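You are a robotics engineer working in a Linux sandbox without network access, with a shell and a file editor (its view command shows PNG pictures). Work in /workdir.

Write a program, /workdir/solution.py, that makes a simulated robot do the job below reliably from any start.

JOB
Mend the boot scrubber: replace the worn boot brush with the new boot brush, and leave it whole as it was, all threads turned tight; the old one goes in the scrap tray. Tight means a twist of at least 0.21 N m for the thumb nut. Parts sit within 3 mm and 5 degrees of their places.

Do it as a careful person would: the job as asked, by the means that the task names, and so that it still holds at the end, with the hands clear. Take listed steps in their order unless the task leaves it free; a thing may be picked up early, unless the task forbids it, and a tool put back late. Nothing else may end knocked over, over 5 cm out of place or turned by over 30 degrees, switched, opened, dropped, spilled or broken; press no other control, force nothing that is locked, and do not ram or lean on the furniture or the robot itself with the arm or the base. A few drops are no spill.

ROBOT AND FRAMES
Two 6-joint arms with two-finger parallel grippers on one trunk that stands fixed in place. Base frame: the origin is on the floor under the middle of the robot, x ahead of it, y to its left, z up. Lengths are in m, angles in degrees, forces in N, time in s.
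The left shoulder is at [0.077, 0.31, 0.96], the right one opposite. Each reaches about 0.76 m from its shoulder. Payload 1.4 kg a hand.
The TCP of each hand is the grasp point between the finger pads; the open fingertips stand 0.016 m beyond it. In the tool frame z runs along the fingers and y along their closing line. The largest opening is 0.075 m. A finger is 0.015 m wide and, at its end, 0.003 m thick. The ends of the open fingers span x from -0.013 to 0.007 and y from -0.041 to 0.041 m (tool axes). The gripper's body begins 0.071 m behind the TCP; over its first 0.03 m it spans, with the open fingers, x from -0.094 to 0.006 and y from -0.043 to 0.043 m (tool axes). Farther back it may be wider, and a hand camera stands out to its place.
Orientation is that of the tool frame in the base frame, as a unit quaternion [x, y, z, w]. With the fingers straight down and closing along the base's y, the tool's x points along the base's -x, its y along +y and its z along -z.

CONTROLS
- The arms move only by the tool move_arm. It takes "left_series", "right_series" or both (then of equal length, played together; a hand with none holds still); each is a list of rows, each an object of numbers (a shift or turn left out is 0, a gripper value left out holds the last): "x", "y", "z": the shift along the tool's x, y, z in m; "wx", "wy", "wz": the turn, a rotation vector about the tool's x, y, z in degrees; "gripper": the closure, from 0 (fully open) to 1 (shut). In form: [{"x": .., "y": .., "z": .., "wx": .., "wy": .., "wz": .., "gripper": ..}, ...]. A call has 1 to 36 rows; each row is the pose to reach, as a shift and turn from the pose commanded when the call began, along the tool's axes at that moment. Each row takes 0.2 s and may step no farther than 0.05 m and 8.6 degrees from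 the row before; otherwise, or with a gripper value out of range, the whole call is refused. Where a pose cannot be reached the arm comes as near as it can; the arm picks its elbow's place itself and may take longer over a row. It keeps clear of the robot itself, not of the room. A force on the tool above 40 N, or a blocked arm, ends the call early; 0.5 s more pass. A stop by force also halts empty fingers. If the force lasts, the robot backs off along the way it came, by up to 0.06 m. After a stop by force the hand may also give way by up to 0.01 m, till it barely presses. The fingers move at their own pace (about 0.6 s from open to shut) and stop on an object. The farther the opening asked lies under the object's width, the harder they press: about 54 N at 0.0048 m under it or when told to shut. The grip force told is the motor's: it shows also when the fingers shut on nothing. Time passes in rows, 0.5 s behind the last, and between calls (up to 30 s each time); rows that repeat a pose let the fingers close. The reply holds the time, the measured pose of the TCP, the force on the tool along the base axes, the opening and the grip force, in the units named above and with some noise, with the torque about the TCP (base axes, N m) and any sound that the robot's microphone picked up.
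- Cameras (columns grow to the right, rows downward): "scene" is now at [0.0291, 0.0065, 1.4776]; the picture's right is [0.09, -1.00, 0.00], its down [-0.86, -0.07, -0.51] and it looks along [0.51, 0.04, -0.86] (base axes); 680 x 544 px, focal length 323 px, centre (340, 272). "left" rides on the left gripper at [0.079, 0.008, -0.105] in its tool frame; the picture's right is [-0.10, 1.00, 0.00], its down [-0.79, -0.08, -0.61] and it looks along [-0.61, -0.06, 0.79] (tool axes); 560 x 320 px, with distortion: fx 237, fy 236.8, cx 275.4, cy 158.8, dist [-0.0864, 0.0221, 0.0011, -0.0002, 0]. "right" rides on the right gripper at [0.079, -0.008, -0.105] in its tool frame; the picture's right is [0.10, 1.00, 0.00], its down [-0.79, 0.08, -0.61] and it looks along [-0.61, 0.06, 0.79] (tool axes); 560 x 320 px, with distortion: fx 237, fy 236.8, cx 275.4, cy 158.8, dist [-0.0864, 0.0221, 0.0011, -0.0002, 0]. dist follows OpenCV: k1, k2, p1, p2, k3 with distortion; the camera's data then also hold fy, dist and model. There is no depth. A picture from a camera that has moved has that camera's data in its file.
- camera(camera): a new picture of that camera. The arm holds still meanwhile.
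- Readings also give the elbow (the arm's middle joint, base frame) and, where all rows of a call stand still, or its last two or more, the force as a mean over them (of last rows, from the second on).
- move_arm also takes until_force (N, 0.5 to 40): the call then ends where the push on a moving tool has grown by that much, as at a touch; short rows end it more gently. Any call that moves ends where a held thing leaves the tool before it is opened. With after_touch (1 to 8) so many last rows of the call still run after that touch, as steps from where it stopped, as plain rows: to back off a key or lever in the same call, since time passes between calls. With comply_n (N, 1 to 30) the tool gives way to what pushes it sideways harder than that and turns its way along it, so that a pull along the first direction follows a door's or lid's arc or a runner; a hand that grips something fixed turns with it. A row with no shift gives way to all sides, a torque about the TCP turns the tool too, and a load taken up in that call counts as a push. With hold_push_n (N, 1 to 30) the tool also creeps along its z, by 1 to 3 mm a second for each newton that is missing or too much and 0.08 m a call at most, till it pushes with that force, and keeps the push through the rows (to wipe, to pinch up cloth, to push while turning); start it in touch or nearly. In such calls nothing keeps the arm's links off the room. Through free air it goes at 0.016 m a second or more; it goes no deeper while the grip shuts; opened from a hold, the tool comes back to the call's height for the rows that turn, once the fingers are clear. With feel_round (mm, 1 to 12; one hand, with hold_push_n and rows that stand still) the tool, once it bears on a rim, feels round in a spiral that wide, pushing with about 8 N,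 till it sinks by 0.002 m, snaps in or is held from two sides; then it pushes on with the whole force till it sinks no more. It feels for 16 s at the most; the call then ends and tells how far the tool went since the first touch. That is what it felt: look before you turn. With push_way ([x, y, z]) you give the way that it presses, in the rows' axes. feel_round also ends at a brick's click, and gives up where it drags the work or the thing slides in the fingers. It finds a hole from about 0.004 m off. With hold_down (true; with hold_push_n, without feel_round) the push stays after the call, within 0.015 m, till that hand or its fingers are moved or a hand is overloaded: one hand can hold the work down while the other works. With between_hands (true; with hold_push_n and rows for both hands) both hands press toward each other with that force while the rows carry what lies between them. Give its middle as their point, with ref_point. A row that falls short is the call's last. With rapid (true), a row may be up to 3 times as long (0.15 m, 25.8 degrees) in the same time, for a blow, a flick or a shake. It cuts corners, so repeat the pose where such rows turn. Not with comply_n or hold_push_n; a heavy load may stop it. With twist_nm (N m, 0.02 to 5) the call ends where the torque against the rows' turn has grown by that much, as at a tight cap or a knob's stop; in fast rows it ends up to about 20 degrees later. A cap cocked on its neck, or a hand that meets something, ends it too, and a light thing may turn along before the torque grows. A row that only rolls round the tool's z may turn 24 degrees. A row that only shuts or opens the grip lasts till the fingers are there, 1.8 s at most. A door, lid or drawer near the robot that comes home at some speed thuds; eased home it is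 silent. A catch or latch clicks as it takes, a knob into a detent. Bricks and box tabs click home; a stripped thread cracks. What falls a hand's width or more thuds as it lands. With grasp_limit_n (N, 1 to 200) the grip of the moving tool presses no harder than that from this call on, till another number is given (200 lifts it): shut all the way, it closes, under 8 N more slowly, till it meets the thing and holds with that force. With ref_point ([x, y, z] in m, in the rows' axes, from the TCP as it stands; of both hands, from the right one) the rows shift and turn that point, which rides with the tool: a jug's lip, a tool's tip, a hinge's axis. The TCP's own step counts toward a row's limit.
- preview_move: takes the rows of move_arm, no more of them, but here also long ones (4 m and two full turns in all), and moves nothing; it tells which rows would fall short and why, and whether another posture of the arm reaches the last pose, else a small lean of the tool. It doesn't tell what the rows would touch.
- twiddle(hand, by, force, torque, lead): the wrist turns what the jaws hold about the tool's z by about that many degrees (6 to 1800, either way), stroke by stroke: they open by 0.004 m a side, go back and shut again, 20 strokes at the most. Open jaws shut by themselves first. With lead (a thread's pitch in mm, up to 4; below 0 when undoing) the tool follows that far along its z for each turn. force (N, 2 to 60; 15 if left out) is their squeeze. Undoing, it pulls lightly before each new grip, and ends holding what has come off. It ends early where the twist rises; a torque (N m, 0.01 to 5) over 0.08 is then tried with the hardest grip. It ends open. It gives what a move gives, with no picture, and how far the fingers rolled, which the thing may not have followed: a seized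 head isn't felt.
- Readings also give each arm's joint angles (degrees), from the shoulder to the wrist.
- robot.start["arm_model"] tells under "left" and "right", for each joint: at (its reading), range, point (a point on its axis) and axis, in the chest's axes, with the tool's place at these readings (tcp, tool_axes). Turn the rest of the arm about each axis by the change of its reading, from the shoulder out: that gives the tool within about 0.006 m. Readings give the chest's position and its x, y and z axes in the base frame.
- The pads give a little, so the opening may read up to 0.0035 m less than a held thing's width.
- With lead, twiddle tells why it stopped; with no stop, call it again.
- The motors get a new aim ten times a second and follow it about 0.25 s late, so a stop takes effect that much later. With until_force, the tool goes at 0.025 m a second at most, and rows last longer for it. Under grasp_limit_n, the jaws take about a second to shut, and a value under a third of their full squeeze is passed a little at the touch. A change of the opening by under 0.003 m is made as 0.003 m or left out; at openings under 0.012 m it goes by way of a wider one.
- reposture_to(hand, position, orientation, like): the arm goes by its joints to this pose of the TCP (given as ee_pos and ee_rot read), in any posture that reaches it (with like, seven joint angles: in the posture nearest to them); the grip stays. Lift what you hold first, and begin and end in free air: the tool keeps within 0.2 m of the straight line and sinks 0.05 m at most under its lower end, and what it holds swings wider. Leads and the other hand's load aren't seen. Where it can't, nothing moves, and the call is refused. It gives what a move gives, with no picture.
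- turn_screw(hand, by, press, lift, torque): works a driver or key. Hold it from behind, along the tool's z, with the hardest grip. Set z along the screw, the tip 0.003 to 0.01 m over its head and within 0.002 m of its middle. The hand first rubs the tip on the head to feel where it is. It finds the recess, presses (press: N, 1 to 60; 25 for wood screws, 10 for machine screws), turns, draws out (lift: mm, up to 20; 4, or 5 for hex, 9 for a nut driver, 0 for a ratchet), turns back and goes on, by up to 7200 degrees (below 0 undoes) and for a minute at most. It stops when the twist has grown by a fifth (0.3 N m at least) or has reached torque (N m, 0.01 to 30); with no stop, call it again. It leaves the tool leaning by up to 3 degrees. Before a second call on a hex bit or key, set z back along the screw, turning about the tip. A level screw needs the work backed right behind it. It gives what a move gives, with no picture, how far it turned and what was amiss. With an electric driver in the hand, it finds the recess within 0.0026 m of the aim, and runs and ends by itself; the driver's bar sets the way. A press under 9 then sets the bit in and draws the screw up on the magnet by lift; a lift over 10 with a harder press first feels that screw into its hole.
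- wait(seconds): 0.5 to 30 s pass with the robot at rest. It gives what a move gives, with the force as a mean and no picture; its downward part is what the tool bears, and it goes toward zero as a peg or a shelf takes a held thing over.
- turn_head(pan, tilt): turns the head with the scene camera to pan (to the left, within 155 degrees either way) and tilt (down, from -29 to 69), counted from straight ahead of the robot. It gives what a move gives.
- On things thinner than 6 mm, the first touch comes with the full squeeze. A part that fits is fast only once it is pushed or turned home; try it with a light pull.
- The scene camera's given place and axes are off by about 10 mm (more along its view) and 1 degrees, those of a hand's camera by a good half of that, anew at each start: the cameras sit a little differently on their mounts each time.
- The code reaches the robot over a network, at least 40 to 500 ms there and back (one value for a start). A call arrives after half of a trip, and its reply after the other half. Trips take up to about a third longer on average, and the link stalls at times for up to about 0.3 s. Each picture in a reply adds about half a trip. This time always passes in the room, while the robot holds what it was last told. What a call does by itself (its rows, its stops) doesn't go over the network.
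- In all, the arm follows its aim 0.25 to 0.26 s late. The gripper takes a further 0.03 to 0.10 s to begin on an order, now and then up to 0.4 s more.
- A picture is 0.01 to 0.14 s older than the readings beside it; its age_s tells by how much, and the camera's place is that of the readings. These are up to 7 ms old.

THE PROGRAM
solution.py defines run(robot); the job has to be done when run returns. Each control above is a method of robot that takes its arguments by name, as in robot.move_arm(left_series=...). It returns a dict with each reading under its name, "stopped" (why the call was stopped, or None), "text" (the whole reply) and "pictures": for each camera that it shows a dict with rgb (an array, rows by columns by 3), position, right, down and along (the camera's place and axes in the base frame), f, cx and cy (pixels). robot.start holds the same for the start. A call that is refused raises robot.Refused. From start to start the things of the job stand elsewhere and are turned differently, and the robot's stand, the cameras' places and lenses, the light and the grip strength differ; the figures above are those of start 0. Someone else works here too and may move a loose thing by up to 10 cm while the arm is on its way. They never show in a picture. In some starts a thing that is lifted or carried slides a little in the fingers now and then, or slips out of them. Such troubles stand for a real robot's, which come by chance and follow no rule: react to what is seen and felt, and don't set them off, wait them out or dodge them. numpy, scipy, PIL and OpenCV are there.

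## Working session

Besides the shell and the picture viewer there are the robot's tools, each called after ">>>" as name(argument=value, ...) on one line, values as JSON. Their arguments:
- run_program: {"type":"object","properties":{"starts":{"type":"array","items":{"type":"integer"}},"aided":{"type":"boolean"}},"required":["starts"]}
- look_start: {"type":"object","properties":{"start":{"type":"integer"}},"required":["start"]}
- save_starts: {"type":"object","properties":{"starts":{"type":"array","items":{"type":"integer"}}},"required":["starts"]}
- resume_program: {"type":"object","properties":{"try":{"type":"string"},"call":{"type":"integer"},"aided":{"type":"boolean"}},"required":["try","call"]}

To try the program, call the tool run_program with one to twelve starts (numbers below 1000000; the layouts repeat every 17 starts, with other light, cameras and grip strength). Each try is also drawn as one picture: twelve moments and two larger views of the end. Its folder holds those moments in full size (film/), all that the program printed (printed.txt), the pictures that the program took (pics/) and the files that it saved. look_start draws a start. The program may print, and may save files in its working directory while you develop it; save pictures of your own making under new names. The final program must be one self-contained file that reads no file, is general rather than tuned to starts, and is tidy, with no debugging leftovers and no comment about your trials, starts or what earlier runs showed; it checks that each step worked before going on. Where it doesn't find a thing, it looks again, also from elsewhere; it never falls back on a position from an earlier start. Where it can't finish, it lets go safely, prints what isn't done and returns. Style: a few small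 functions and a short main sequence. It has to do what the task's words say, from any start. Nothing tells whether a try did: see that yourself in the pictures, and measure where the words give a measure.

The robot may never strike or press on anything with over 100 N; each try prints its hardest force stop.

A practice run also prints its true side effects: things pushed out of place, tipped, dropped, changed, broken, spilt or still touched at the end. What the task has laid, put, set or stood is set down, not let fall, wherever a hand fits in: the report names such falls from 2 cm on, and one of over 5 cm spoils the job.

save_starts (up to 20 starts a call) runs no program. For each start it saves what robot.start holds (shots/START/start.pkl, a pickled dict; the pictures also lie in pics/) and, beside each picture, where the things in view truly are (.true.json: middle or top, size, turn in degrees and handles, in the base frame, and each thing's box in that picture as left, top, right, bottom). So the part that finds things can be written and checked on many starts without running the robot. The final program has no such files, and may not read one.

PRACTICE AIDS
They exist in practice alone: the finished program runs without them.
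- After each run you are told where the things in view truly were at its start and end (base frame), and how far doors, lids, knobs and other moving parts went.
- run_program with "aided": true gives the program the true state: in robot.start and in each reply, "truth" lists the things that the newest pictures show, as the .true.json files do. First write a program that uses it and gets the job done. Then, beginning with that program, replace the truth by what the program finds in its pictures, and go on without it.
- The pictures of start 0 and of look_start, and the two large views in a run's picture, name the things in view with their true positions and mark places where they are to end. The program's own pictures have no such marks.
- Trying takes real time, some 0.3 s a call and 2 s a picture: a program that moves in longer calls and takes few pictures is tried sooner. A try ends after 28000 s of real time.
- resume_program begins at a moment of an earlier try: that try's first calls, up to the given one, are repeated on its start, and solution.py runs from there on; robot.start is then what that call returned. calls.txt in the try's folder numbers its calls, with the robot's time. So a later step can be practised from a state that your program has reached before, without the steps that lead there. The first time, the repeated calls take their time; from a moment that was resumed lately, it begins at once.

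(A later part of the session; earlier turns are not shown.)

```bash
cd /workdir && cat src/h_carry.py src/z_main.py
```

```text
# ---------------------------------------------------------------- picking up and putting down

def holds(arm, thing):
    return abs(arm.opening - thing.width) < thing.leeway


def check_grip(arm, thing):
    if not holds(arm, thing):
        raise Mishap(f"the {thing.name} is not in the fingers")


def carry(arm, *goals, **options):
    """Move the hand with its load in straight lines."""
    whole = arm.line(*goals, **options)
    check_grip(arm, arm.load)
    if not options.get("touching"): DEBUG("trail", arm.load.name, round(gap(arm.pose, goals[-1])[0] * 1000, 1))
    if not whole or gap(arm.pose, goals[-1])[0] > 0.025:
        raise Mishap(f"the {arm.load.name} met something")


def way_between(world, thing, start, end):
    """Poses that lift a thing over the scrubber and take it across, turning it mostly on the open side."""
    height = BENCH + (0.066 if thing in world.nuts and gap(start, end)[0] < 0.1 else 0.088)
    outward = gap(end, world.base.pose)[0] > gap(start, world.base.pose)[0]
    turned = [between(start, end, t * t if outward else t * (2 - t)) for t in np.linspace(0, 1, 7)]
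    return [shift(*(xy - pose[:2, 3]), height - thing.heights(pose).min()) @ pose
            for xy, pose in zip(np.linspace(start[:2, 3], end[:2, 3], 7), turned)]


def fits_hand(world, arm, thing, pose, margin):
    """Whether the arm reaches this tool pose and has room there to open its fingers."""
    (parts, points), least = hand_room(thing.width, thing.opening), 0.002 if margin > 0 else -0.002
    others = (apply(inv(pose) @ other.pose, other.skin) for other in world.besides(thing))
    return (slant(pose) < 60 and arm.reaches(pose, margin) and world.room(apply(pose, points), thing) > least
            and all(clearance(other, parts) > least for other in others))


def route(world, arm, thing, starts, grasp, place, margin):
    """The easiest of the start poses and turn of the place between which the arm can carry a thing; or None."""
    def effort(start, end):
        return gap(start, end.pose)[1] + abs(arm.roll(start @ grasp)) + abs(arm.roll(end.pose @ grasp))

    ends = [end for end in map(place.turned, thing.turns)
            if starts and fits_hand(world, arm, thing, end.pose @ grasp, margin)]
    for start, end in sorted(product(starts, ends), key=lambda pair: effort(*pair)):
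        swing = np.radians(gap(start, end.pose)[1]) * thing.size
        way = (pose @ grasp for pose in way_between(world, thing, start, end.pose))
        if swing < 0.3 and all(arm.reaches(pose, margin if margin > 0 else -10) for pose in way):
            return start, end
    return None


def plan(world, thing, place, margins=(12, 4, 0, -4)):
    """An arm, a grasp (the tool's pose in the thing's frame) and the thing's pose to go with it; or None."""
    def effort(arm, lean, offset, margin):
        near = arm.side * (thing.pose[1, 3] + place.pose[1, 3])
        strain = {12: 0, 4: 12, 0: 60, -4: 120}[margin]
        return abs(lean - liked) + 700 * abs(offset - thing.offsets[0]) + strain - 50 * near

    liked = 3 + 10 * (thing.mishaps // 2 % 3)  # a lean that keeps failing gives way to another
    ways = product(world.arms, range(-25, 41, 5), thing.offsets, margins)
    for arm, lean, offset, margin in sorted(ways, key=lambda way: effort(*way)):
        grasp = hand_at(shift(offset, 0, thing.hold), 0, lean)
        starts = [thing.pose @ turn(z=angle) for angle in thing.turns]
        starts = [start for start in starts if fits_hand(world, arm, thing, start @ grasp, margin)]
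        found = route(world, arm, thing, starts, grasp, place, margin)
        if found:
            DEBUG("plan", thing.name, arm.name, lean, offset, arm.roll(found[0] @ grasp), arm.roll(found[1].pose @ grasp))
            return arm, grasp, found[0]
    return None


def take(arm, thing):
    """Note that the shut fingers hold the thing; they have centred it and turned it square."""
    check_grip(arm, thing)
    pads = to_vector(inv(thing.pose @ thing.grip) @ arm.pose @ PAD @ DOWN) * [1, 0, 1, 0, 1, 0]
    arm.load, arm.grasp = thing, thing.grip @ from_vector(pads) @ DOWN @ inv(PAD)
    thing.host, thing.seated = None, False


def raised(pose, height, back=0.0):
    """A tool pose moved up, and back toward its camera's side, in the plane between the fingers."""
    backward = np.cross([0, 0, 1], pose[:3, 1])
    return shift(*(height * np.cross(pose[:3, 1], backward) + back * backward)) @ pose


def viewpoint(thing, grasp, height):
    """A tool pose over the grasp, drawn back so that the hand's camera shows the thing's near end."""
    return raised(thing.pose @ grasp, height, 4 * height * thing.size)


def seize(world, arm, thing, grasp):
    """Come down on a thing, looking at it on the way, and grip it."""
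    take_turn(world, arm)
    arm.grip(thing.opening)
    arm.travel(aloft(arm, viewpoint(thing, grasp, 0.1), max(CRUISE, thing.heights(thing.pose).max() + 0.05)))
    if not look(world, arm, thing, ROUGHLY, 24, thing.least_share()):
        raise Mishap(f"the {thing.name} is not where it was")
    arm.line(viewpoint(thing, grasp, 0.035))
    if not look(world, arm, thing, CLOSELY, 12, thing.least_share()):
        raise Mishap(f"the {thing.name} has moved")
    arm.settle(raised(thing.pose @ grasp, 0.014), 0.0015)
    arm.line(thing.pose @ grasp, speed=0.03, touching=True)
    while arm.grip(0) > thing.width + 0.008 and gap(arm.pose, thing.pose @ grasp)[0] < 0.006:  # shut on a rim under it
        arm.grip(thing.opening)
        arm.settle(raised(arm.pose, 0.004), 0.0015)
    take(arm, thing)


def pick(world, thing, place):
    """Grip a thing in a way that lets it be put in its place; returns the arm."""
    way = plan(world, thing, place)
    if not way:
        raise Mishap(f"neither arm can bring the {thing.name} to its place")
    arm, grasp, turned = way
    thing.parts, thing.pose = world.shape([thing], turned), turned
    seize(world, arm, thing, grasp)
    return arm


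def circle(arm, goal, radius):
    """Press toward goal while going round it, rocking a little about the upright."""
    angles = np.linspace(0, 4 * np.pi, 17)
    sizes = radius * np.minimum(1, 1.7 * np.sin(angles / 4))
    carry(arm, *[shift(*(goal[:3, 3] + [r * np.cos(a), r * np.sin(a), 0])) @ turn(z=300 * r * np.sin(1.5 * a))
                 @ shift(*-goal[:3, 3]) @ goal for a, r in zip(angles, sizes)], touching=True)


def lower(arm, goal):
    """Go down through goal till the load is held up and pressed on lightly; returns how far above goal that is."""
    aim = left = arm.pose[2, 3] - goal[2, 3]
    while left - aim < 0.007:
        aim -= 0.005
        carry(arm, shift(z=aim) @ goal, shift(z=aim) @ goal, speed=0.03, touching=True)
        left = arm.pose[2, 3] - goal[2, 3]
        DEBUG("lower", round(aim * 1000, 1), (arm.pose[:3, 3] - goal[:3, 3]) * 1000)
    return left


def look_at_load(world, arm, view):
    """Correct the grasp by how the load lies in the fingers."""
    if any(world.fit(view, arm.load, IN_HAND, reach) for reach in (12, 30)):
        arm.grasp = inv(arm.load.pose) @ arm.pose


def line_up(world, arm, place, height):
    """Hold the load so high over its place, by a picture that shows both."""
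    arm.settle(shift(z=height) @ place.pose @ arm.grasp, 0.0015)
    view = arm.snap()
    if place.host:
        world.fit(view, place.host, CLOSELY, 8)
    look_at_load(world, arm, view)


def way_on(world, arm, place):
    """The turn of the place to which the arm can take its load; or None."""
    held = arm.pose @ inv(arm.grasp)
    routes = (route(world, arm, arm.load, [held], arm.grasp, place, margin) for margin in (4, 0, -6))
    return next((found[1] for found in routes if found), None)


def carry_over(world, arm, place):
    """Lift the load and carry it over its place; returns that place, turned to suit the arm."""
    thing = arm.load
    carry(arm, way_between(world, thing, arm.pose @ inv(arm.grasp), place.pose)[0] @ arm.grasp, speed=0.04)
    look_at_load(world, arm, arm.snap())
    if thing.heights(thing.pose).min() < BENCH + NUT_SEAT + THREAD_LENGTH + 0.005:
        raise Mishap(f"the {thing.name} does not come free")
    for _ in range(3):
        place = way_on(world, arm, place)
        if not place:
            raise Mishap(f"the {thing.name} is held awkwardly")
        way = way_between(world, thing, arm.pose @ inv(arm.grasp), place.pose)
        carry(arm, *[pose @ arm.grasp for pose in way], speed=min(0.16, 0.05 + gap(way[0], way[-1])[0] / 3))
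        view, host, before = arm.snap(), place.host, place.pose
        if host and not (world.fit(view, host, ROUGHLY, 20) or world.search(view, host, host.pose, 0.13)):
            break
        if gap(before, place.pose)[0] < 0.02:
            return place
    raise Mishap(f"the place of the {thing.name} is not to be seen")


def drawn_out(pose):
    """Where a hand goes before it rises: sideways, if it is so slanted that one finger lies under its load."""
    return shift(*-0.07 * pose[:2, 2]) @ pose if abs(pose[2, 1]) > 0.4 else pose


def release(arm):
    arm.relax()
    arm.grip(arm.load.opening)
    arm.load = None
    if gap(arm.pose, drawn_out(arm.pose))[0] > 0.01:
        arm.line(drawn_out(arm.pose), speed=0.04, touching=True)
    rise(arm)


def insert(world, arm, place):
    """Work the load into a snug place, circling ever wider where it is held up."""
    for _ in range(4):
        for height in (0.016, 0.005):
            line_up(world, arm, place, place.depth + height)
        goal = place.pose @ arm.grasp
        arm.settle(shift(z=place.depth + 0.004) @ goal)
        DEBUG("aligned", (arm.pose[:3, 3] - goal[:3, 3]) * 1000)
        for radius in arm.load.width * np.array([0.1, 0.1, 0.13, 0.16]):
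            left = lower(arm, goal)
            circle(arm, shift(z=left - 0.006) @ goal, radius)
            DEBUG("circled", (arm.pose[:3, 3] - goal[:3, 3]) * 1000)
            if left < 0.0045:
                return
        carry(arm, shift(z=place.depth + 0.012) @ goal, speed=0.04)
    raise Mishap(f"the {arm.load.name} does not go into its place")


def put(world, arm, place):
    """Set the load down in its place and see that it lies there."""
    thing, place = arm.load, carry_over(world, arm, place)
    if place.snug:
        insert(world, arm, place)
    else:
        line_up(world, arm, place, place.depth + 0.016)
        lower(arm, place.pose @ arm.grasp)
    release(arm)
    thing.pose, thing.host = place.pose, place.host
    arm.travel(aloft(arm, viewpoint(thing, arm.grasp, 0.1)))
    seen = look(world, arm, thing, ROUGHLY, 12)
    astray = norm(apply(thing.pose, thing.skin) - apply(place.pose, thing.skin), axis=1).max()
    DEBUG("put", thing.name, seen, round(astray * 1000, 1))
    if not seen or astray > (0.005 + place.depth / 4 if place.snug else 0.025):
        raise Mishap(f"the {thing.name} does not lie in its place")
    if place.snug:
        thing.pose, thing.seated = place.pose, True


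def let_go(arm):
    """Lower what the hand may hold onto whatever is under it, and rise."""
    if arm.load:
        with suppress(Mishap):
            lower(arm, arm.pose)
        release(arm)
    elif arm.closure > 0.9:
        arm.grip(FULL_OPENING)
    rise(arm)


def empty_hand(world, arm):
    """After a mishap: put what the hand still holds on a free part of the bench."""
    if arm.load:
        arm.grip(0)
        arm.load.pose = arm.pose @ inv(arm.grasp)
    if arm.load and holds(arm, arm.load):
        place = next((place for place in free_places(world, arm.load) if way_on(world, arm, place)), None)
        if place:
            with suppress(Mishap):
                put(world, arm, place)
    let_go(arm)


def persist(action, world, thing, host):
    """Do something with a thing on its way to a host; after any mishap, find both and begin again."""
    for thing.mishaps in range(10):
        try:
            if thing.mishaps:
                for arm in world.arms:
                    empty_hand(world, arm)
                find(world, host or world.base)
                if not thing.seated or thing.mishaps > 2:
                    thing.host, thing.seated = None, False
                    (set_upright if thing in world.nuts else set_level)(world, thing)
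            return action(world, thing)
        except Mishap as mishap:
            print(f"Trying again: {mishap}.")
            DEBUG("MISHAP", mishap)
    raise Failed(f"the {thing.name} is not in its place")


def stopover(world, thing, place, vias):
    """One of these places, or a free one, to which an arm can take the thing and from which an arm can take it on."""
    map_bench(world)
    moved = copy(thing)
    for via in (*vias, *free_places(world, thing)):
        moved.pose = via.pose
        if plan(world, moved, place, (4, 0)) and plan(world, thing, via):
            return via
    raise Mishap(f"neither arm can bring the {thing.name} to its place")


def bring(world, thing, place, *vias):
    """Move a thing to its place, by way of another if neither arm reaches all the way."""
    def move(*_):
        if thing in world.nuts and on_stud(world, thing):
            return put(world, unscrew(world, thing), place)
        if not plan(world, thing, place):
            via = stopover(world, thing, place, vias)
            DEBUG("via", via.pose[:3, 3] * 1000)
            put(world, pick(world, thing, via), via)
        return put(world, pick(world, thing, place), place)

    persist(move, world, thing, place.host)


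def set_aside(world, thing):
    """Move a thing to a free part of the bench, unless it has come to lie on one."""
    def move(*_):
        if thing.pose[2, 3] < BENCH + 0.008 and world.room(apply(thing.pose, thing.skin), thing) > 0.025:
            return None
        map_bench(world)
        for margin, place in product((4, 0, -4), free_places(world, thing)):
            if plan(world, thing, place, [margin]):
                DEBUG("aside", place.pose[:3, 3], yaw_of(place.pose))
                return put(world, pick(world, thing, place), place)
        raise Mishap(f"there is no room for the {thing.name}")

    persist(move, world, thing, None)


# ---------------------------------------------------------------- the job

def parking(world, nut):
    """The place of a nut on the scrubber's plate, in front of its stud."""
    return Place(world.base, shift(world.seats[nut][0, 3], -0.068, PLATE_TOP))


def screw_on(world, nut):
    stud = Place(world.base, world.seats[nut] @ shift(z=THREAD_LENGTH), 0.0095, snug=True)
    for _ in range(3):
        bring(world, nut, stud, parking(world, nut))
        if persist(tighten, world, nut, world.base):
            return
    raise Failed(f"the {nut.name} does not go tight on the frame")


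def job(world):
    base, frame, (left_nut, right_nut) = world.base, world.frame, world.nuts
    scrap = Place(world.tray, shift(z=0.004) @ turn(z=90), 0.026)
    pocket = Place(base, shift(z=BRUSH_SEAT), 0.006, snug=True)
    return [("find the parts", get_ready),
            ("take off the left nut", bring, left_nut, parking(world, left_nut)),
            ("take off the right nut", bring, right_nut, parking(world, right_nut)),
            ("take off the scraper frame", set_aside, frame),
            ("put the worn brush in the scrap tray", bring, world.worn, scrap, pocket),
            ("fit the new brush", bring, world.new, pocket),
            ("put the scraper frame back", bring, frame, Place(base, shift(z=FRAME_SEAT), 0.026, snug=True)),
            ("screw the left nut tight", screw_on, left_nut),
            ("screw the right nut tight", screw_on, right_nut)]


def run(robot):
    world = World(robot)
    steps = job(world)
    try:
        while steps:
            _, action, *things = steps[0]
            action(world, *things)
            steps.pop(0)
        print("The boot scrubber is mended.")
    except (Failed, robot.Refused) as reason:
        print(f"Stopped: {reason}. Still to do: {'; '.join(step[0] for step in steps)}.")
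    for arm in world.arms:
        with suppress(Failed, robot.Refused):
            let_go(arm)
            go_home(arm)
```

```bash
cd /workdir && cat src/a_geom.py src/e_world.py src/g_calibrate.py
```

```text
"""Replace the worn brush of the boot scrubber.

Things are found by fitting their outlines to pictures. The hand cameras first show what the arms' readings are off
by; after that every grip and every placing is aimed and checked by sight, and is begun again after a mishap.
"""
from contextlib import suppress
from copy import copy
from functools import cache
from itertools import combinations, product

import cv2
import numpy as np
from numpy.linalg import inv, norm
from scipy.optimize import least_squares
from scipy.spatial import ConvexHull
from scipy.spatial.transform import Rotation


class Failed(Exception):
    """A step did not work and cannot be made good."""


class Mishap(Failed):
    """A step did not work; it can be tried again after a new look."""


# ---------------------------------------------------------------- poses (4 x 4 matrices)

def shift(x=0.0, y=0.0, z=0.0):
    pose = np.eye(4)
    pose[:3, 3] = x, y, z
    return pose


def from_vector(v):
    """Pose from a shift and a rotation vector."""
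    pose = shift(*v[:3])
    pose[:3, :3] = cv2.Rodrigues(np.array(v[3:], float))[0]
    return pose


def to_vector(pose):
    return np.r_[pose[:3, 3], Rotation.from_matrix(pose[:3, :3]).as_rotvec()]


def turn(x=0.0, y=0.0, z=0.0):
    return from_vector(np.radians([0, 0, 0, x, y, z]))


def from_axes(axes, position):
    pose = shift(*position)
    pose[:3, :3] = Rotation.from_matrix(np.transpose(axes)).as_matrix()
    return pose


def apply(pose, points):
    return np.asarray(points) @ pose[:3, :3].T + pose[:3, 3]


def yaw_of(pose):
    return np.degrees(np.arctan2(pose[1, 0], pose[0, 0]))


def tilt_of(pose):
    return np.degrees(np.arccos(np.clip(pose[2, 2], -1, 1)))


def level(pose):
    return shift(*pose[:3, 3]) @ turn(z=yaw_of(pose))


def gap(a, b):
    """Distance (m) and angle (degrees) between two poses."""
    v = to_vector(inv(a) @ b)
    return norm(v[:3]), np.degrees(norm(v[3:]))


def between(a, b, t):
    return a @ from_vector(to_vector(inv(a) @ b) * t)


DOWN = turn(y=180)  # fingers down, hand camera on the robot's side


def slant(tool):
    return tilt_of(tool @ DOWN)


# ---------------------------------------------------------------- what is known of the bench

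BENCH = 0.78
WORK_AREA, MAP_CELLS = shift(0.42, 0.1, BENCH) @ turn(z=180), 250
PLATE_TOP, BRUSH_SEAT, FRAME_SEAT, NUT_SEAT = 0.0183, 0.019, 0.037, 0.040
STUD_SPAN, PITCH, THREAD_LENGTH = 0.125, 0.00125, 0.0075
LEVEL = 6  # a thing that is tilted by more degrees lies askew
# doubt about a pose, in mm and degrees along and about the thing's own axes
ROUGHLY, RESTING = (15, 15, 8, 2, 2, 5), (15, 15, 4, 2, 2, 5)
CLOSELY, IN_HAND = (4, 4, 3, 1, 1, 1.5), (4, 0.7, 2, 0.3, 4, 0.7)


class Thing:
    """Something on the bench; its origin is the middle of its foot.

    It is gripped across its width, at the height hold and at one of the offsets along it, the first if possible."""

    def __init__(self, name, parts, width=0.0, hold=0.0, offsets=(0,), turns=(0, 180)):
        self.name, self.parts, self.skin = name, parts, skin(parts)
        self.full_width, self.hold, self.offsets, self.turns = width, hold, offsets, turns
        self.pose, self.size, self.host, self.seated, self.mishaps = shift(x=-5), self.skin.max(), None, False, 0
        self.grip_across(np.eye(4), width)

    def grip_across(self, grip, width, leeway=0.004):
        """From now on the fingers are to close along the y axis of grip, on that width."""
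        self.grip, self.width, self.leeway, self.opening = grip, width, leeway, min(width + 0.018, FULL_OPENING)

    def least_share(self):
        """How much of its outline has to be seen before it is gripped."""
        return 0.35 if tilt_of(self.pose) > LEVEL else max(0.45, 0.78 - 0.15 * self.mishaps)

    def heights(self, pose):
        return apply(pose, self.skin)[:, 2]


class Nut(Thing):
    def __init__(self, name):
        super().__init__(name, nut_parts(0), 0.031, 0.0115, turns=range(0, 360, 20))
        self.tilt = 0

    def tip(self, tilt):
        """Note the tilt at which it rests. Aslant, the fingers may meet it at any of its widths."""
        self.tilt, self.parts, self.leeway = tilt, nut_parts(tilt), 0.02 if tilt % 180 else 0.004

    def least_share(self):
        return 0.3 if self.tilt else super().least_share()


class Place:
    """Where a thing is to go: on a host, or on the bench. It goes in by depth; a snug place is felt for."""

    def __init__(self, host, offset, depth=0.0, snug=False):
        self.host, self.offset, self.depth, self.snug = host, offset, depth, snug

    @property
    def pose(self):
        return self.host.pose @ self.offset if self.host else self.offset

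    def turned(self, angle):
        pivot = shift(*self.offset[:3, 3])
        return Place(self.host, pivot @ turn(z=angle) @ inv(pivot) @ self.offset, self.depth, self.snug)


class World:
    def __init__(self, robot):
        self.robot, self.head_error, self.bare = robot, np.eye(4), np.zeros((2 * MAP_CELLS + 1,) * 2, np.uint8)
        self.arms, self.rng = (Arm(robot, "left"), Arm(robot, "right")), np.random.default_rng(0)
        self.base, self.tray = Thing("scrubber", base_parts()), Thing("scrap tray", tray_parts())
        self.frame = Thing("scraper frame", frame_parts(), 0.06, 0.003, (-0.012, 0.0))
        self.worn = Thing("worn brush", brush_parts(True), 0.052, 0.0172, (0.0, -0.02, 0.02, -0.04, 0.04, -0.06, 0.06))
        self.new = Thing("new brush", brush_parts(False), 0.052, 0.0155, (-0.035, -0.05, -0.02, 0.0))
        self.nuts = [Nut("left nut"), Nut("right nut")]
        self.things = [self.base, self.tray, self.frame, self.worn, self.new] + self.nuts
        self.seats = {self.frame: shift(z=FRAME_SEAT), self.worn: shift(z=BRUSH_SEAT),
                      self.nuts[0]: shift(-STUD_SPAN, 0, NUT_SEAT), self.nuts[1]: shift(STUD_SPAN, 0, NUT_SEAT)}
        for thing, seat in self.seats.items():
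            thing.pose, thing.host, thing.seated = self.base.pose @ seat, self.base, True

    def group(self, thing):
        return [other for other in self.things if other is thing or other.host is thing]

    def move(self, thing, pose):
        """Note a new pose of a thing; what rests on it goes along."""
        change = pose @ inv(thing.pose)
        for other in self.group(thing):
            other.pose = change @ other.pose

    def shape(self, things, origin):
        return [part.at(inv(origin) @ thing.pose) for thing in things for part in thing.parts]

    def besides(self, thing):
        return [other for other in self.things if other not in self.group(thing)]

    def room(self, points, thing):
        return clearance(points, self.shape(self.besides(thing), np.eye(4)))

    def match(self, view, thing, guess, spread, reach):
        if thing in self.nuts and spread is not IN_HAND:  # too small to tell its distance by, so it keeps its height
            spread = *spread[:2], 1, *spread[3:]
        seen, share = fit_outline(view, self.shape(self.group(thing), thing.pose), inv(view.pose) @ guess, spread,
                                  self.shape(self.besides(thing), view.pose) + view.hand, reach)
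        DEBUG("look", thing.name, round(share, 2), to_vector(inv(guess) @ view.pose @ seen) * ([1000] * 3 + [57.3] * 3))
        return view.pose @ seen, share

    def fit(self, view, thing, spread, reach, least=0.45):
        """Correct a thing's pose from a picture. False if less than that share of its outline is seen there."""
        pose, share = self.match(view, thing, thing.pose, spread, reach)
        if share > least:
            self.move(thing, pose)
        return share > least

    def may_lie(self, thing, pose, doubt):
        """Whether a thing could rest at this pose: on something, in nothing, and not where its twin is."""
        room = self.room(apply(pose, thing.skin), thing) if thing.width else np.inf
        twins = [other for other in self.besides(thing) if other.width == thing.width != 0]
        return (-doubt < room and min(room, thing.heights(pose).min() - BENCH - 0.01) < doubt
                and all(gap(pose, twin.pose)[0] > 0.025 for twin in twins))

    def search(self, view, thing, middle, radius, least=1.15):
        """Look for a thing all round middle, on the bench or on other things. False if it isn't seen.

        A place scores up to 1 for its colours and 1 for its outline, and needs the least score given."""
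        parts, found = self.shape(self.group(thing), thing.pose), []
        pose, share = self.match(view, thing, thing.pose, RESTING, 16)
        if share > 0.7 and self.may_lie(thing, pose, 0.007):
            found.append((0.6 + share, pose))
        for height in (0, PLATE_TOP, NUT_SEAT, 0.06) if thing.width else (0,):
            plane = shift(*middle[:2, 3], BENCH + height) @ turn(z=yaw_of(middle))
            for likeness, guess in likely_places(view, parts, plane, radius):
                if self.may_lie(thing, guess, 0.012):
                    pose, share = self.match(view, thing, guess, RESTING, 10)
                    if share > 0.45 and likeness + share > least and self.may_lie(thing, pose, 0.007):
                        found.append((likeness + share, pose))
                    DEBUG("cand", height, round(likeness, 2), round(share, 2), pose[:3, 3] * 1000)
        if found:
            self.move(thing, max(found, key=lambda f: f[0])[1])
        return bool(found)


# ---------------------------------------------------------------- looking about

PAD = shift(-0.0025, 0, 0.008)  # the spot on the finger pads that takes hold
CRUISE = BENCH + 0.125  # an empty hand travels at this height


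def hand_at(place, yaw=0.0, lean=0.0):
    """Tool pose with the pads at a place: turned to yaw, then leaning about the closing line, camera side down."""
    return shift(*place[:3, 3]) @ turn(z=yaw) @ turn(y=-lean) @ DOWN @ inv(PAD)


def at_height(pose, z):
    return shift(z=z - pose[2, 3]) @ pose


def aloft(arm, pose, z=CRUISE):
    return arm.eased(at_height(pose, z), range(0, 50, 5), 4)


def rise(arm, z=CRUISE):
    if arm.pose[2, 3] < z - 0.01:
        arm.line(*[aloft(arm, arm.pose, step) for step in np.linspace(arm.pose[2, 3], z, 5)[1:]], speed=0.15)


def go_home(arm, y=0.45):
    goal = hand_at(shift(0.26, y * arm.side, 1.02))
    if gap(arm.pose, goal)[0] > 0.04:
        rise(arm)
        arm.travel(goal)


def take_turn(world, arm):
    """Get the other arm out of this one's way, and this one up from the bench."""
    for other in world.arms:
        if other is not arm and other.pose[1, 3] * other.side < 0.43:
            go_home(other)
    rise(arm)


def hand_view(world, place, z, roll, back=0.07, lean=5):
    """A picture of a place by the nearer hand, which stands back from it at that height."""
    arm = world.arms[int(place[1, 3] < 0)]
    yaw = arm.bearing(place) + roll
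    take_turn(world, arm)
    arm.travel(aloft(arm, hand_at(shift(*place[:3, 3]) @ turn(z=yaw) @ shift(-back), yaw, lean), z))
    return arm.snap()


def head_view(world, pan=12):
    for arm in world.arms:
        go_home(arm, 0.6 if arm.side > 0 else 0.45)
    world.robot.turn_head(pan=pan, tilt=56)
    view = View(world.robot.camera(camera="scene")["pictures"]["scene"])
    view.pose = world.head_error @ view.pose
    return view


def find(world, thing):
    """Search for a thing with the nearer hand's camera and the head's, from one side after another."""
    known = thing.pose[0, 3] > 0
    middle = thing.pose if known else WORK_AREA
    for roll, pan, least in ((0, 12, 1.25), (50, -10, 1.15), (-50, 35, 1.0)):
        if (known or roll) and world.search(hand_view(world, middle, CRUISE + 0.06, roll), thing, middle, 0.2, least):
            return
        if world.search(head_view(world, pan), thing, WORK_AREA, 0.55, least):
            return
    raise Failed(f"the {thing.name} is nowhere to be seen")


def look(world, arm, thing, spread, reach, least=0.45):
    """Correct the poses of a thing's host and of the thing by the hand's camera. False if it isn't seen."""
    view = arm.snap()
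    if thing.host and world.fit(view, thing.host, spread, reach):
        return thing.seated or world.fit(view, thing, CLOSELY, 10, least)
    return not thing.seated and world.fit(view, thing, spread, reach, least)


def map_bench(world):
    world.bare |= bare_bench(head_view(world), WORK_AREA, MAP_CELLS)


def on_map(points):
    """The column and row of each point on the map of the bench."""
    return np.clip(np.int32(apply(inv(WORK_AREA), points)[..., :2] / CELL + MAP_CELLS + 0.5), 0, 2 * MAP_CELLS)


def is_clear(world, thing, pose):
    """Whether the low parts of a hand at this pose are all over bare bench, or out over its front edge."""
    points = apply(pose, hand_room(thing.width, thing.opening)[1])
    x, y = on_map(points[points[:, 2] < BENCH + 0.05]).T
    return np.all((world.bare[y, x] > 0) | (x > np.percentile(np.nonzero(world.bare)[1], 90)))


def free_places(world, thing, least=0.015):
    """Places for a thing with at least so much bare bench around it, roomy ones to its front left first."""
    free, found, near = world.bare.copy(), [], shift(-0.2, 0.2) @ thing.pose
    for other in world.besides(thing):
        cv2.fillConvexPoly(free, cv2.convexHull(on_map(apply(other.pose, other.skin))), 0)
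    room = cv2.distanceTransform(free, cv2.DIST_L2, 5) * CELL
    spots = np.argwhere(room[::3, ::3] > 0.04)[:, ::-1] * 3
    for angle in [0] if thing in world.nuts else range(0, 180, 15):
        footprint = np.unique(np.int32(apply(turn(z=angle), thing.skin)[:, :2] / CELL), axis=0)
        x, y = np.clip(spots[:, None] + footprint, 0, 2 * MAP_CELLS).T
        margins, offsets = room[y, x].min(0), (spots - MAP_CELLS) * CELL
        costs = norm(offsets - (inv(WORK_AREA) @ near)[:2, 3], axis=1) - 5 * np.minimum(margins, 0.04)
        while (margins > least).any():
            best = np.argmin(np.where(margins > least, costs, np.inf))
            found.append((costs[best], WORK_AREA @ shift(*offsets[best]) @ turn(z=angle)))
            margins[norm(offsets - offsets[best], axis=1) < 0.06] = 0
    return [Place(None, pose) for _, pose in sorted(found, key=lambda f: f[0])]


# ---------------------------------------------------------------- getting to know the arms

def find_camera_mount(arm):
    """Where the hand camera truly sits, from how it sees its own fingers in front of the wall."""
    rise(arm, 1.0)
    go_home(arm)
    for lean in (80, 95, 65):
        arm.travel(hand_at(shift(0.40, 0.3 * arm.side, 1.15), 0, lean))
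        view = arm.snap()
        fits = [fit_outline(view, hand_parts(arm.opening, arm.side), shift(x, y) @ inv(arm.mount),
                            (8, 8, 8, 0.5, 0.5, 0.5), reach=24)
                for x, y in product((-0.009, 0, 0.009), repeat=2)]
        seen, share = max(fits, key=lambda fit: fit[1])
        seen, share = fit_outline(view, hand_parts(arm.opening, arm.side), seen, (5, 5, 5, 0.3, 0.3, 0.3))
        DEBUG("mount", share, to_vector(inv(arm.mount) @ inv(seen)) * 1000)
        if share > 0.75:
            arm.mount = inv(seen)
            return
    raise Failed(f"the {arm.name} hand's camera does not show its fingers")


def fit_joint_offsets(world, guess, sightings):
    """What the arms' joint readings are off by, and where the scrubber stands, so that all sightings agree."""
    def misses(x):
        offsets = dict(zip(world.arms, x[6:].reshape(2, 6)))
        gaps = [to_vector(inv(arm.forward(joints + offsets[arm])[0] @ seen) @ guess @ from_vector(x[:6]))
                for arm, joints, seen in sightings]
        return np.r_[np.ravel(gaps / np.repeat([.001, .004], 3)), x / ([.015, .015, .002, .001, .001] + [.03] * 13)]

    best = least_squares(misses, np.zeros(18), loss="soft_l1").x
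    world.move(world.base, guess @ from_vector(best[:6]))
    for arm, offsets in zip(world.arms, best[6:].reshape(2, 6)):
        arm.offsets = offsets
    DEBUG("cal", np.degrees(best[6:]), world.base.pose[:3, 3] * 1000, yaw_of(world.base.pose), np.abs(misses(best)[:-18]).max())


def find_joint_offsets(world):
    """Look at the scrubber with each hand from several postures."""
    base, guess, sightings = world.base, at_height(level(world.base.pose), BENCH), []
    for arm in world.arms:
        go_home(arm)
        take_turn(world, arm)
        count = 0
        for u, v, z, lean, roll in ((.08, -.06, .16, 15, 0), (.16, -.02, .14, 15, -50), (.04, -.02, .14, 5, 45),
                                    (.10, -.03, .14, 35, 25), (.125, 0, .11, 10, -25)):
            spot = guess @ shift(-u * arm.side, v)
            arm.travel(aloft(arm, hand_at(spot, arm.bearing(spot) + roll * arm.side, lean), BENCH + z))
            view = arm.snap()
            tries = [world.match(view, base, base.pose @ shift(x, y), (20, 20, 20, 6, 6, 6), 24)
                     for x, y in product((0,) if count else (-0.03, 0, 0.03), repeat=2)]
            pose, share = max(tries, key=lambda t: t[1])
            if share > 0.6:
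                sightings.append((arm, arm.joints, inv(arm.pose) @ pose))
                fit_joint_offsets(world, guess, sightings)
                count += 1
        if count < 3:
            raise Failed(f"the {arm.name} hand's camera does not find the scrubber")


def get_ready(world):
    for arm in world.arms:
        find_camera_mount(arm)
    find(world, world.base)
    seen = world.base.pose
    find_joint_offsets(world)
    world.head_error = world.base.pose @ inv(seen)
    for thing in (world.new, world.tray, world.tray):  # the second look at the tray is a close one
        find(world, thing)
        DEBUG("found", thing.name, thing.pose[:3, 3] * 1000, yaw_of(thing.pose))
    map_bench(world)
```

```bash
cd /workdir && cat src/i_nuts.py src/j_fallen.py src/b_shapes.py; cat merge.py
```

```text
# ---------------------------------------------------------------- the thumb nuts

TIGHT = 0.65  # N m as read; the joints' friction makes up to 0.25 of it


def undone(world, nut):
    """The share of the thread that lies under the nut."""
    return (inv(world.base.pose @ world.seats[nut]) @ nut.pose)[2, 3] / THREAD_LENGTH


def on_stud(world, nut):
    return gap(world.base.pose @ world.seats[nut], nut.pose)[0] < THREAD_LENGTH + 0.008


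def on_nut(nut, yaw, lean, lift=0.0):
    return hand_at(nut.pose @ shift(z=nut.hold + lift), yaw, lean)


def plan_strokes(world, nut):
    """The arm and lean that give a wide stroke about the nut, and that stroke's yaws, anticlockwise."""
    ways = []
    for arm, lean in product(world.arms, range(0, 31, 5)):
        run = []
        for yaw in arm.bearing(nut.pose) + np.linspace(-100, 100, 13):
            run = run + [yaw] if arm.slack(on_nut(nut, yaw, lean), on_nut(nut, yaw, lean, 0.04)) > 3 else []
            if len(run) > 3:
                ways.append((2.5 * len(run) - lean + 100 * arm.side * nut.pose[1, 3], arm, lean, run))
    if not ways:
        raise Failed(f"the {nut.name} is out of reach")
    return max(ways, key=lambda way: way[0])[1:]


def strokes(world, nut, way):
    """Grip the nut time and again at the start of a stroke (way 1 undoes); yields the arm and the stroke's poses."""
    arm, lean, yaws = plan_strokes(world, nut)
    DEBUG("strokes", arm.name, lean, yaws[0] - arm.bearing(nut.pose), yaws[-1] - arm.bearing(nut.pose))
    yaws, lead, nut.host = yaws[::way], np.ptp(yaws) / 360 * PITCH, world.base
    take_turn(world, arm)
    arm.grip(nut.opening)
    arm.travel(aloft(arm, on_nut(nut, yaws[0], lean)))
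    for spread, reach, lift in ((ROUGHLY, 24, 0.03), (CLOSELY, 10, 0.014)):
        if not world.fit(arm.snap(), world.base, spread, reach):
            raise Mishap("the scrubber is not where it was")
        arm.line(on_nut(nut, yaws[0], lean, lift))
    for _ in range(int(1.7 * THREAD_LENGTH / lead)):
        arm.settle(on_nut(nut, yaws[0], lean), 0.002)
        arm.grip(0)
        check_grip(arm, nut)
        height = np.clip(undone(world, nut) * THREAD_LENGTH + way * lead, 0, THREAD_LENGTH)
        nut.pose = world.base.pose @ world.seats[nut] @ shift(z=height)
        yield arm, [on_nut(nut, yaw, lean, 0.004 * way) for yaw in yaws]
        arm.grip(nut.opening)
        arm.play(arm.postures([on_nut(nut, yaw, lean) for yaw in yaws[::-1]]), rapid=True)
    rise(arm)


def unscrew(world, nut):
    """Turn the nut till it follows a light pull; returns the arm that holds it."""
    for arm, poses in strokes(world, nut, 1):
        gripped = arm.pose[2, 3]
        arm.play(arm.postures(poses[1:]), touching=True, rapid=True)
        check_grip(arm, nut)
        if undone(world, nut) > 0.8:
            arm.line(at_height(poses[-1], gripped + 0.012), touching=True)
            check_grip(arm, nut)
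            risen = arm.pose[2, 3] - gripped
            DEBUG("pull", risen * 1000)
            if risen > 0.0055:
                nut.pose = shift(*nut.pose[:3, 3]) @ shift(z=risen) @ turn(z=yaw_of(arm.pose @ DOWN))
                take(arm, nut)
                return arm
            arm.line(poses[-1], touching=True)
    raise Failed(f"the {nut.name} does not come off")


def wind_up(arm, poses):
    """Turn on in small steps along the stroke for as long as the nut resists; True once it is tight."""
    steps = [between(a, b, t) for a, b in zip(poses, poses[1:]) for t in (0.25, 0.5, 0.75, 1)]
    ahead = [pose for pose in steps if arm.roll(pose) < arm.roll(arm.pose) - 2]
    for pose in ahead[:14]:
        if arm.twist > TIGHT:
            break
        arm.play(arm.postures([pose]), touching=True)
    return arm.twist > TIGHT


def tighten(world, nut):
    """Run the nut down, slowly toward the end, and turn it tight. False if it binds early or never does."""
    if not on_stud(world, nut):
        return False
    for arm, poses in strokes(world, nut, -1):
        if undone(world, nut) < 0.15:
            whole = arm.line(*poses[1:], touching=True, twist_nm=0.35)
        else:
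            whole = arm.play(arm.postures(poses[1:]), touching=True, rapid=True, twist_nm=0.35)
        check_grip(arm, nut)
        if (not whole or arm.twist > 0.4) and wind_up(arm, poses):
            DEBUG("tight", undone(world, nut), arm.twist)
            arm.relax()
            arm.grip(nut.opening)
            rise(arm)
            return undone(world, nut) < 0.25
    return False


# ---------------------------------------------------------------- a nut that has fallen

SIDES = (50, -50, 0)  # the hand's rolls for looking at one spot from three sides
# the tilts and yaws at which a nut can rest: upright, on its head, on hub and rim, on its rim
LIES = [(0, 0), (180, 0), *product((47, 90), range(0, 360, 30))]


def nut_spots(world, nut, middle):
    """Poses near middle at which the nut can lie and most pictures show one, the clearest first."""
    views, found = [hand_view(world, middle, CRUISE + 0.05, roll) for roll in SIDES], []
    for view in views:
        view.black_out(world.shape([other for other in (world.new, *world.nuts) if other is not nut], view.pose))
    for height in (0, PLATE_TOP, NUT_SEAT, NUT_SEAT + THREAD_LENGTH):
        plane = shift(*middle[:2, 3], BENCH + height)
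        maps = np.array([brass_map(view, plane @ shift(z=0.014), 70) for view in views])
        score = 0.7 * np.median(maps, 0) + 0.3 * maps.mean(0)
        for cell in np.argwhere((score == cv2.dilate(score, np.ones((9, 9)))) & (score > 0.3)):
            found.append((score[tuple(cell)], plane @ shift(*(cell[::-1] - 70) * CELL)))
    DEBUG("spots", *[(round(float(s), 2), (p[:3, 3] * 1000).round().tolist()) for s, p in sorted(found, key=lambda f: -f[0]) if world.may_lie(nut, p, 0.008)][:4])
    return [pose for _, pose in sorted(found, key=lambda f: -f[0]) if world.may_lie(nut, pose, 0.008)]


def examine(world, nut, spot):
    """Look closely at a spot and note how the nut lies there. False if it doesn't."""
    views, fits = [hand_view(world, spot, CRUISE, roll) for roll in SIDES], []
    for tilt, yaw in LIES:
        nut.tip(tilt)
        poses, shares = zip(*[world.match(view, nut, spot @ turn(z=yaw), (15, 15, 1, 2, 2, 12), 12) for view in views])
        fits.append((np.mean(shares), tilt, level(poses[np.argmax(shares)])))
    share, tilt, pose = max(fits, key=lambda fit: fit[0])
    DEBUG("lies", [(round(float(f[0]), 2), f[1], round(yaw_of(f[2]))) for f in sorted(fits, key=lambda f: -f[0])[:5]], pose[:3, 3] * 1000)
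    if share > 0.5:
        nut.tip(tilt)
        nut.pose = pose
    return share > 0.5


def find_nut(world, nut):
    """Search where the nut was lost, and then along the front of the scrubber."""
    for middle in [nut.pose] + [world.base.pose @ shift(x, -0.1) for x in (-0.15, 0.15, -0.35, 0.35)]:
        if any(examine(world, nut, spot) for spot in nut_spots(world, nut, middle)[:2]):
            return
    raise Failed(f"the {nut.name} is nowhere to be seen")


def plan_swing(world, nut, pose, tilt):
    """An arm, a yaw and two leans between which the hand, over bare bench, turns a nut toward upright; or None."""
    arms = sorted(world.arms, key=lambda arm: -arm.side * pose[1, 3])
    angles = range(0, 180, 15) if tilt == 180 else [0]
    spans = [(-38, 38)] if tilt == 180 else [(-24, 24), (-10, 35), (-35, 10), (5, 35), (-35, -5)]
    for span, arm, angle, way in product(spans, arms, angles, (1, -1)):
        yaw, leans = yaw_of(pose) + angle + 90 - 90 * way, span[::way]
        hands = [hand_at(pose @ shift(z=nut.hold), yaw, lean) for lean in leans]
        if all(fits_hand(world, arm, nut, hand, 4) and is_clear(world, nut, hand) for hand in hands):
            return arm, yaw, *leans
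    return None


def swing(world, nut, arm, yaw, first, last):
    """Grip the nut with the hand at one lean, and set it down again at another."""
    take_turn(world, arm)
    arm.grip(nut.opening)
    arm.travel(aloft(arm, on_nut(nut, yaw, 0)))
    for lean in (0, first):
        arm.line(on_nut(nut, yaw, lean, 0.04))
        if not look(world, arm, nut, RESTING, 16, nut.least_share()):
            raise Mishap(f"the {nut.name} is not where it was")
    square = shift(*nut.pose[:3, 3]) @ turn(z=yaw)
    arm.settle(on_nut(nut, yaw, first, 0.018), 0.0015)
    arm.line(on_nut(nut, yaw, first), speed=0.03, touching=True)
    arm.grip(0)
    nut.parts, nut.pose = world.shape([nut], square), square
    take(arm, nut)
    carry(arm, on_nut(nut, yaw, first, 0.018), on_nut(nut, yaw, last, 0.018))
    lower(arm, on_nut(nut, yaw, last))
    release(arm)


def set_down(world, arm, place):
    """Carry the load to a place on the bench, whatever way up it is."""
    thing, pose = arm.load, carry_over(world, arm, place).pose
    arm.settle(shift(z=0.016) @ pose @ arm.grasp, 0.002)
    lower(arm, pose @ arm.grasp)
    release(arm)
    thing.pose = pose


def fetch(world, nut):
    """Take the nut, as it lies, to a part of the bench where the hand can swing."""
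    for place in (place for least in (0.075, 0.05, 0.025) for place in free_places(world, nut, least)):
        if plan_swing(world, nut, place.pose, 180) and plan(world, nut, place):
            return set_down(world, pick(world, nut, place), place)
    raise Mishap(f"there is no room to right the {nut.name}")


def set_upright(world, nut):
    """Find a loose nut and right it, swing by swing."""
    for _ in range(8):
        find_nut(world, nut)
        if nut.tilt == 0:
            return
        way = plan_swing(world, nut, nut.pose, nut.tilt)
        DEBUG("swing", nut.tilt, way and (way[0].name, way[1:]))
        if way:
            swing(world, nut, *way)
        else:
            fetch(world, nut)
    raise Mishap(f"the {nut.name} does not stand upright")


# ---------------------------------------------------------------- shapes of the things (mm)

COLOURS = dict(red=(160, 62, 56), wood=(210, 160, 98), brass=(160, 125, 30), steel=(150, 150, 143),
               black=(55, 54, 54), mud=(75, 62, 48), tan=(105, 82, 52), straw=(185, 145, 45), stalk=(210, 190, 135),
               grey=(135, 137, 140), hand=(85, 85, 87), bench=(82, 90, 74), pale=(190, 190, 185))
OPPONENT = np.array([[1, -1, 0], [0, 1, -1], [0.1, 0.2, 0.1]])  # red-green, yellow-blue, brightness


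class Part:
    """A convex piece of one colour. Only a sharp one has an outline worth fitting."""

    def __init__(self, corners_mm, colour, sharp=True):
        self.corners = np.array(corners_mm, float) / 1000
        self.faces = np.unique(ConvexHull(self.corners).equations.round(7), axis=0)
        self.colour, self.sharp = OPPONENT @ COLOURS[colour], sharp

    def at(self, pose):
        moved = copy(self)
        moved.corners, moved.faces = apply(pose, self.corners), self.faces @ inv(pose)
        return moved


def skin(parts):
    """Points along the edges of the parts, some millimetres apart."""
    sides = [part.corners[list(ends)] for part in parts
             for ends in {two for face in ConvexHull(part.corners).simplices for two in combinations(sorted(face), 2)}]
    points = np.vstack([np.linspace(a, b, int(norm(a - b) / 0.005) + 2) for a, b in sides])
    return points[np.unique(np.round(points / 0.004), axis=0, return_index=True)[1]]


def clearance(points, parts):
    """How far the points are from the parts; negative inside one."""
    return min((points @ part.faces[:, :3].T + part.faces[:, 3]).max(1).min() for part in parts)


def box(xs, ys, zs, bevel=0.0):
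    signs = np.array([[i, j, k] for i in (-1, 1) for j in (-1, 1) for k in (-1, 1)])
    middle, half = np.mean([xs, ys, zs], 1), np.ptp([xs, ys, zs], axis=1) / 2
    ways = np.vstack([np.eye(3), (1 - np.eye(3)) * 0.707]) if bevel else [np.zeros(3)]
    return np.vstack([middle + signs * (half - bevel + bevel * way) for way in ways])


def drum(rings, x=0.0):
    a = np.linspace(0, 2 * np.pi, 32, endpoint=False)
    return np.vstack([np.c_[x + r * np.cos(a), r * np.sin(a), np.full(32, z)] for r, z in rings])


def hand_parts(opening, side):
    """The fingers and the gripper's body in the tool frame; the two hands mirror each other."""
    waist = [(7.4, 5.9, -12.8), (7.4, 0.3, -12.8), (-27.5, 0.3, -12.8), (-27.5, 3.9, -12.8)]
    tip = waist + [(x, y, 11.7) for x in (7.4, -1) for y in (-0.1, 1.9)] + [(-5.3, -0.1, 15.2)]
    pieces = [(box((-4, 5.9), (-20, 34.8), (-76, -64.2)) - [0, opening * 500, 0]) * [1, -side, 1]]
    for way, shoulder, (x, y, z) in ((side, (7.4, 22.2, -52.4), (4.5, 24.1, -70.1)),
                                     (-side, (7.4, 23.4, -55.5), (7.4, 23.8, -63.2))):
        root = waist + [shoulder, (x, y, z), (x, 5, z), (-58.3, 2.7, -47.1), (-80, 5, z), (-80, y, z)]
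        pieces += [(np.array(piece) + [0, opening * 500, 0]) * [1, way, 1] for piece in (tip, root)]
    return [Part(piece, "hand") for piece in pieces] + [Part(box((-90, 1), (-42, 42), (-100, -68)), "hand", False)]


@cache
def hand_room(width, opening):
    """Parts and skin of the room that a hand with its camera takes up as it shuts from opening to width."""
    finger = np.array([(x, y, z) for x, thick, z in ((7.4, 3, 11.7), (-13, 3, 15), (7.4, 24, -71), (-94, 24, -71))
                       for y in (width * 500, opening * 500 + thick)])
    pieces = finger, finger * [1, -1, 1], box((-94, 6), (-43, 43), (-101, -71)), box((60, 100), (-28, 28), (-125, -90))
    parts = [Part(piece, "hand") for piece in pieces]
    return parts, skin(parts)


def base_parts():
    parts = [Part(box((-160, 160), (-100, 100), (4, 18.3), 1.5), "red"),
             Part(box((-140, 140), (-80, 80), (-20, 18)), "bench", False),
             Part(box((-100, 100), (-31, 31), (18, 23.5)), "red", False)]
    for s in (-1, 1):
        parts += [Part(box((-70, 70), (84.4 * s, 98.2 * s), (18, 77.9), 2), "wood"),
                  Part(box((-62, 62), (60 * s, 85 * s), (38, 76)), "black", False),
                  Part(drum([(11, 18), (11, 36.5)], 125 * s), "red"),
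                  Part(drum([(4, 36), (4, 55.5), (2.5, 57)], 125 * s), "steel")]
    return parts


def frame_parts():
    end = np.array([(x, s * y, z) for x, y in ((74.7, 30), (137, 30), (145, 22)) for s in (-1, 1) for z in (0, 3)])
    pieces = end, box((-75, 75), (22.3, 30), (0, 3)), box((77, 79.8), (-26.8, 26.8), (3, 23.6))
    holes = [Part(drum([(4.5, 3), (4.5, 3.1)], 125 * s), "black") for s in (-1, 1)]
    return [Part(piece * [s, s, 1], "steel") for piece in pieces for s in (-1, 1)] + holes


@cache
def nut_parts(tilt):
    """A nut that rests tipped so far about y. Lying flat, its side mirrors the ground and shows no outline."""
    radius, aslant, tipped = 16.3 if tilt else 15.5, 0 < tilt < 180, turn(y=tilt) @ shift(z=-0.0118)
    parts = [Part(drum([(8.5, 0), (8.5, 6.7)]), "brass", aslant),
             Part(drum([(radius - 0.3, 6.7), (radius, 7.2)]), "brass", tilt > 0),
             Part(drum([(radius, 7.2), (radius, 16.5)]), "brass", aslant),
             Part(drum([(radius, 16.5), (radius - 0.3, 17)]), "brass", tilt < 180)]
    lowest = min(apply(tipped, part.corners)[:, 2].min() for part in parts)
    bores = [Part(drum([(4.2, z), (4.2, z + 0.1)]), "black") for z in (-0.1, 17)]
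    return [part.at(shift(z=-lowest) @ tipped) for part in parts + bores]


def brush_parts(worn):
    board = box((-95, 95), (-26, 26), (0, 18.3), 1.2)
    if worn:
        return [Part(board, "tan"), Part(box((-69, 69), (-20, 20), (18, 39)), "mud", False)]
    return [Part(board, "wood"), Part(box((-69, 69), (-18.5, 18.5), (18, 43)), "stalk", False),
            Part(box((-69, 69), (-18.5, 18.5), (43, 43.3)), "straw")]


def tray_parts():
    return ([Part(box((-65, 65), (-120, 120), (0, 4)), "grey")]
            + [Part(box((62 * s, 65 * s), (-120, 120), (0, 30)), "grey") for s in (-1, 1)]
            + [Part(box((-65, 65), (117 * s, 120 * s), (0, 30)), "grey") for s in (-1, 1)])


"""the tidy single file: the sources without the DEBUG calls"""
import dev,re,sys
s=dev.source()
s=re.sub(r'^[ ]*(if [^\n]*: )?DEBUG\(.*\n','',s,flags=re.M)
assert 'DEBUG' not in s
open(sys.argv[1] if len(sys.argv)>1 else 'solution.py','w').write(s.rstrip()+'\n')
compile(s,'s','exec'); print(s.count('\n'),'lines; longest',max(map(len,s.split('\n'))))
```

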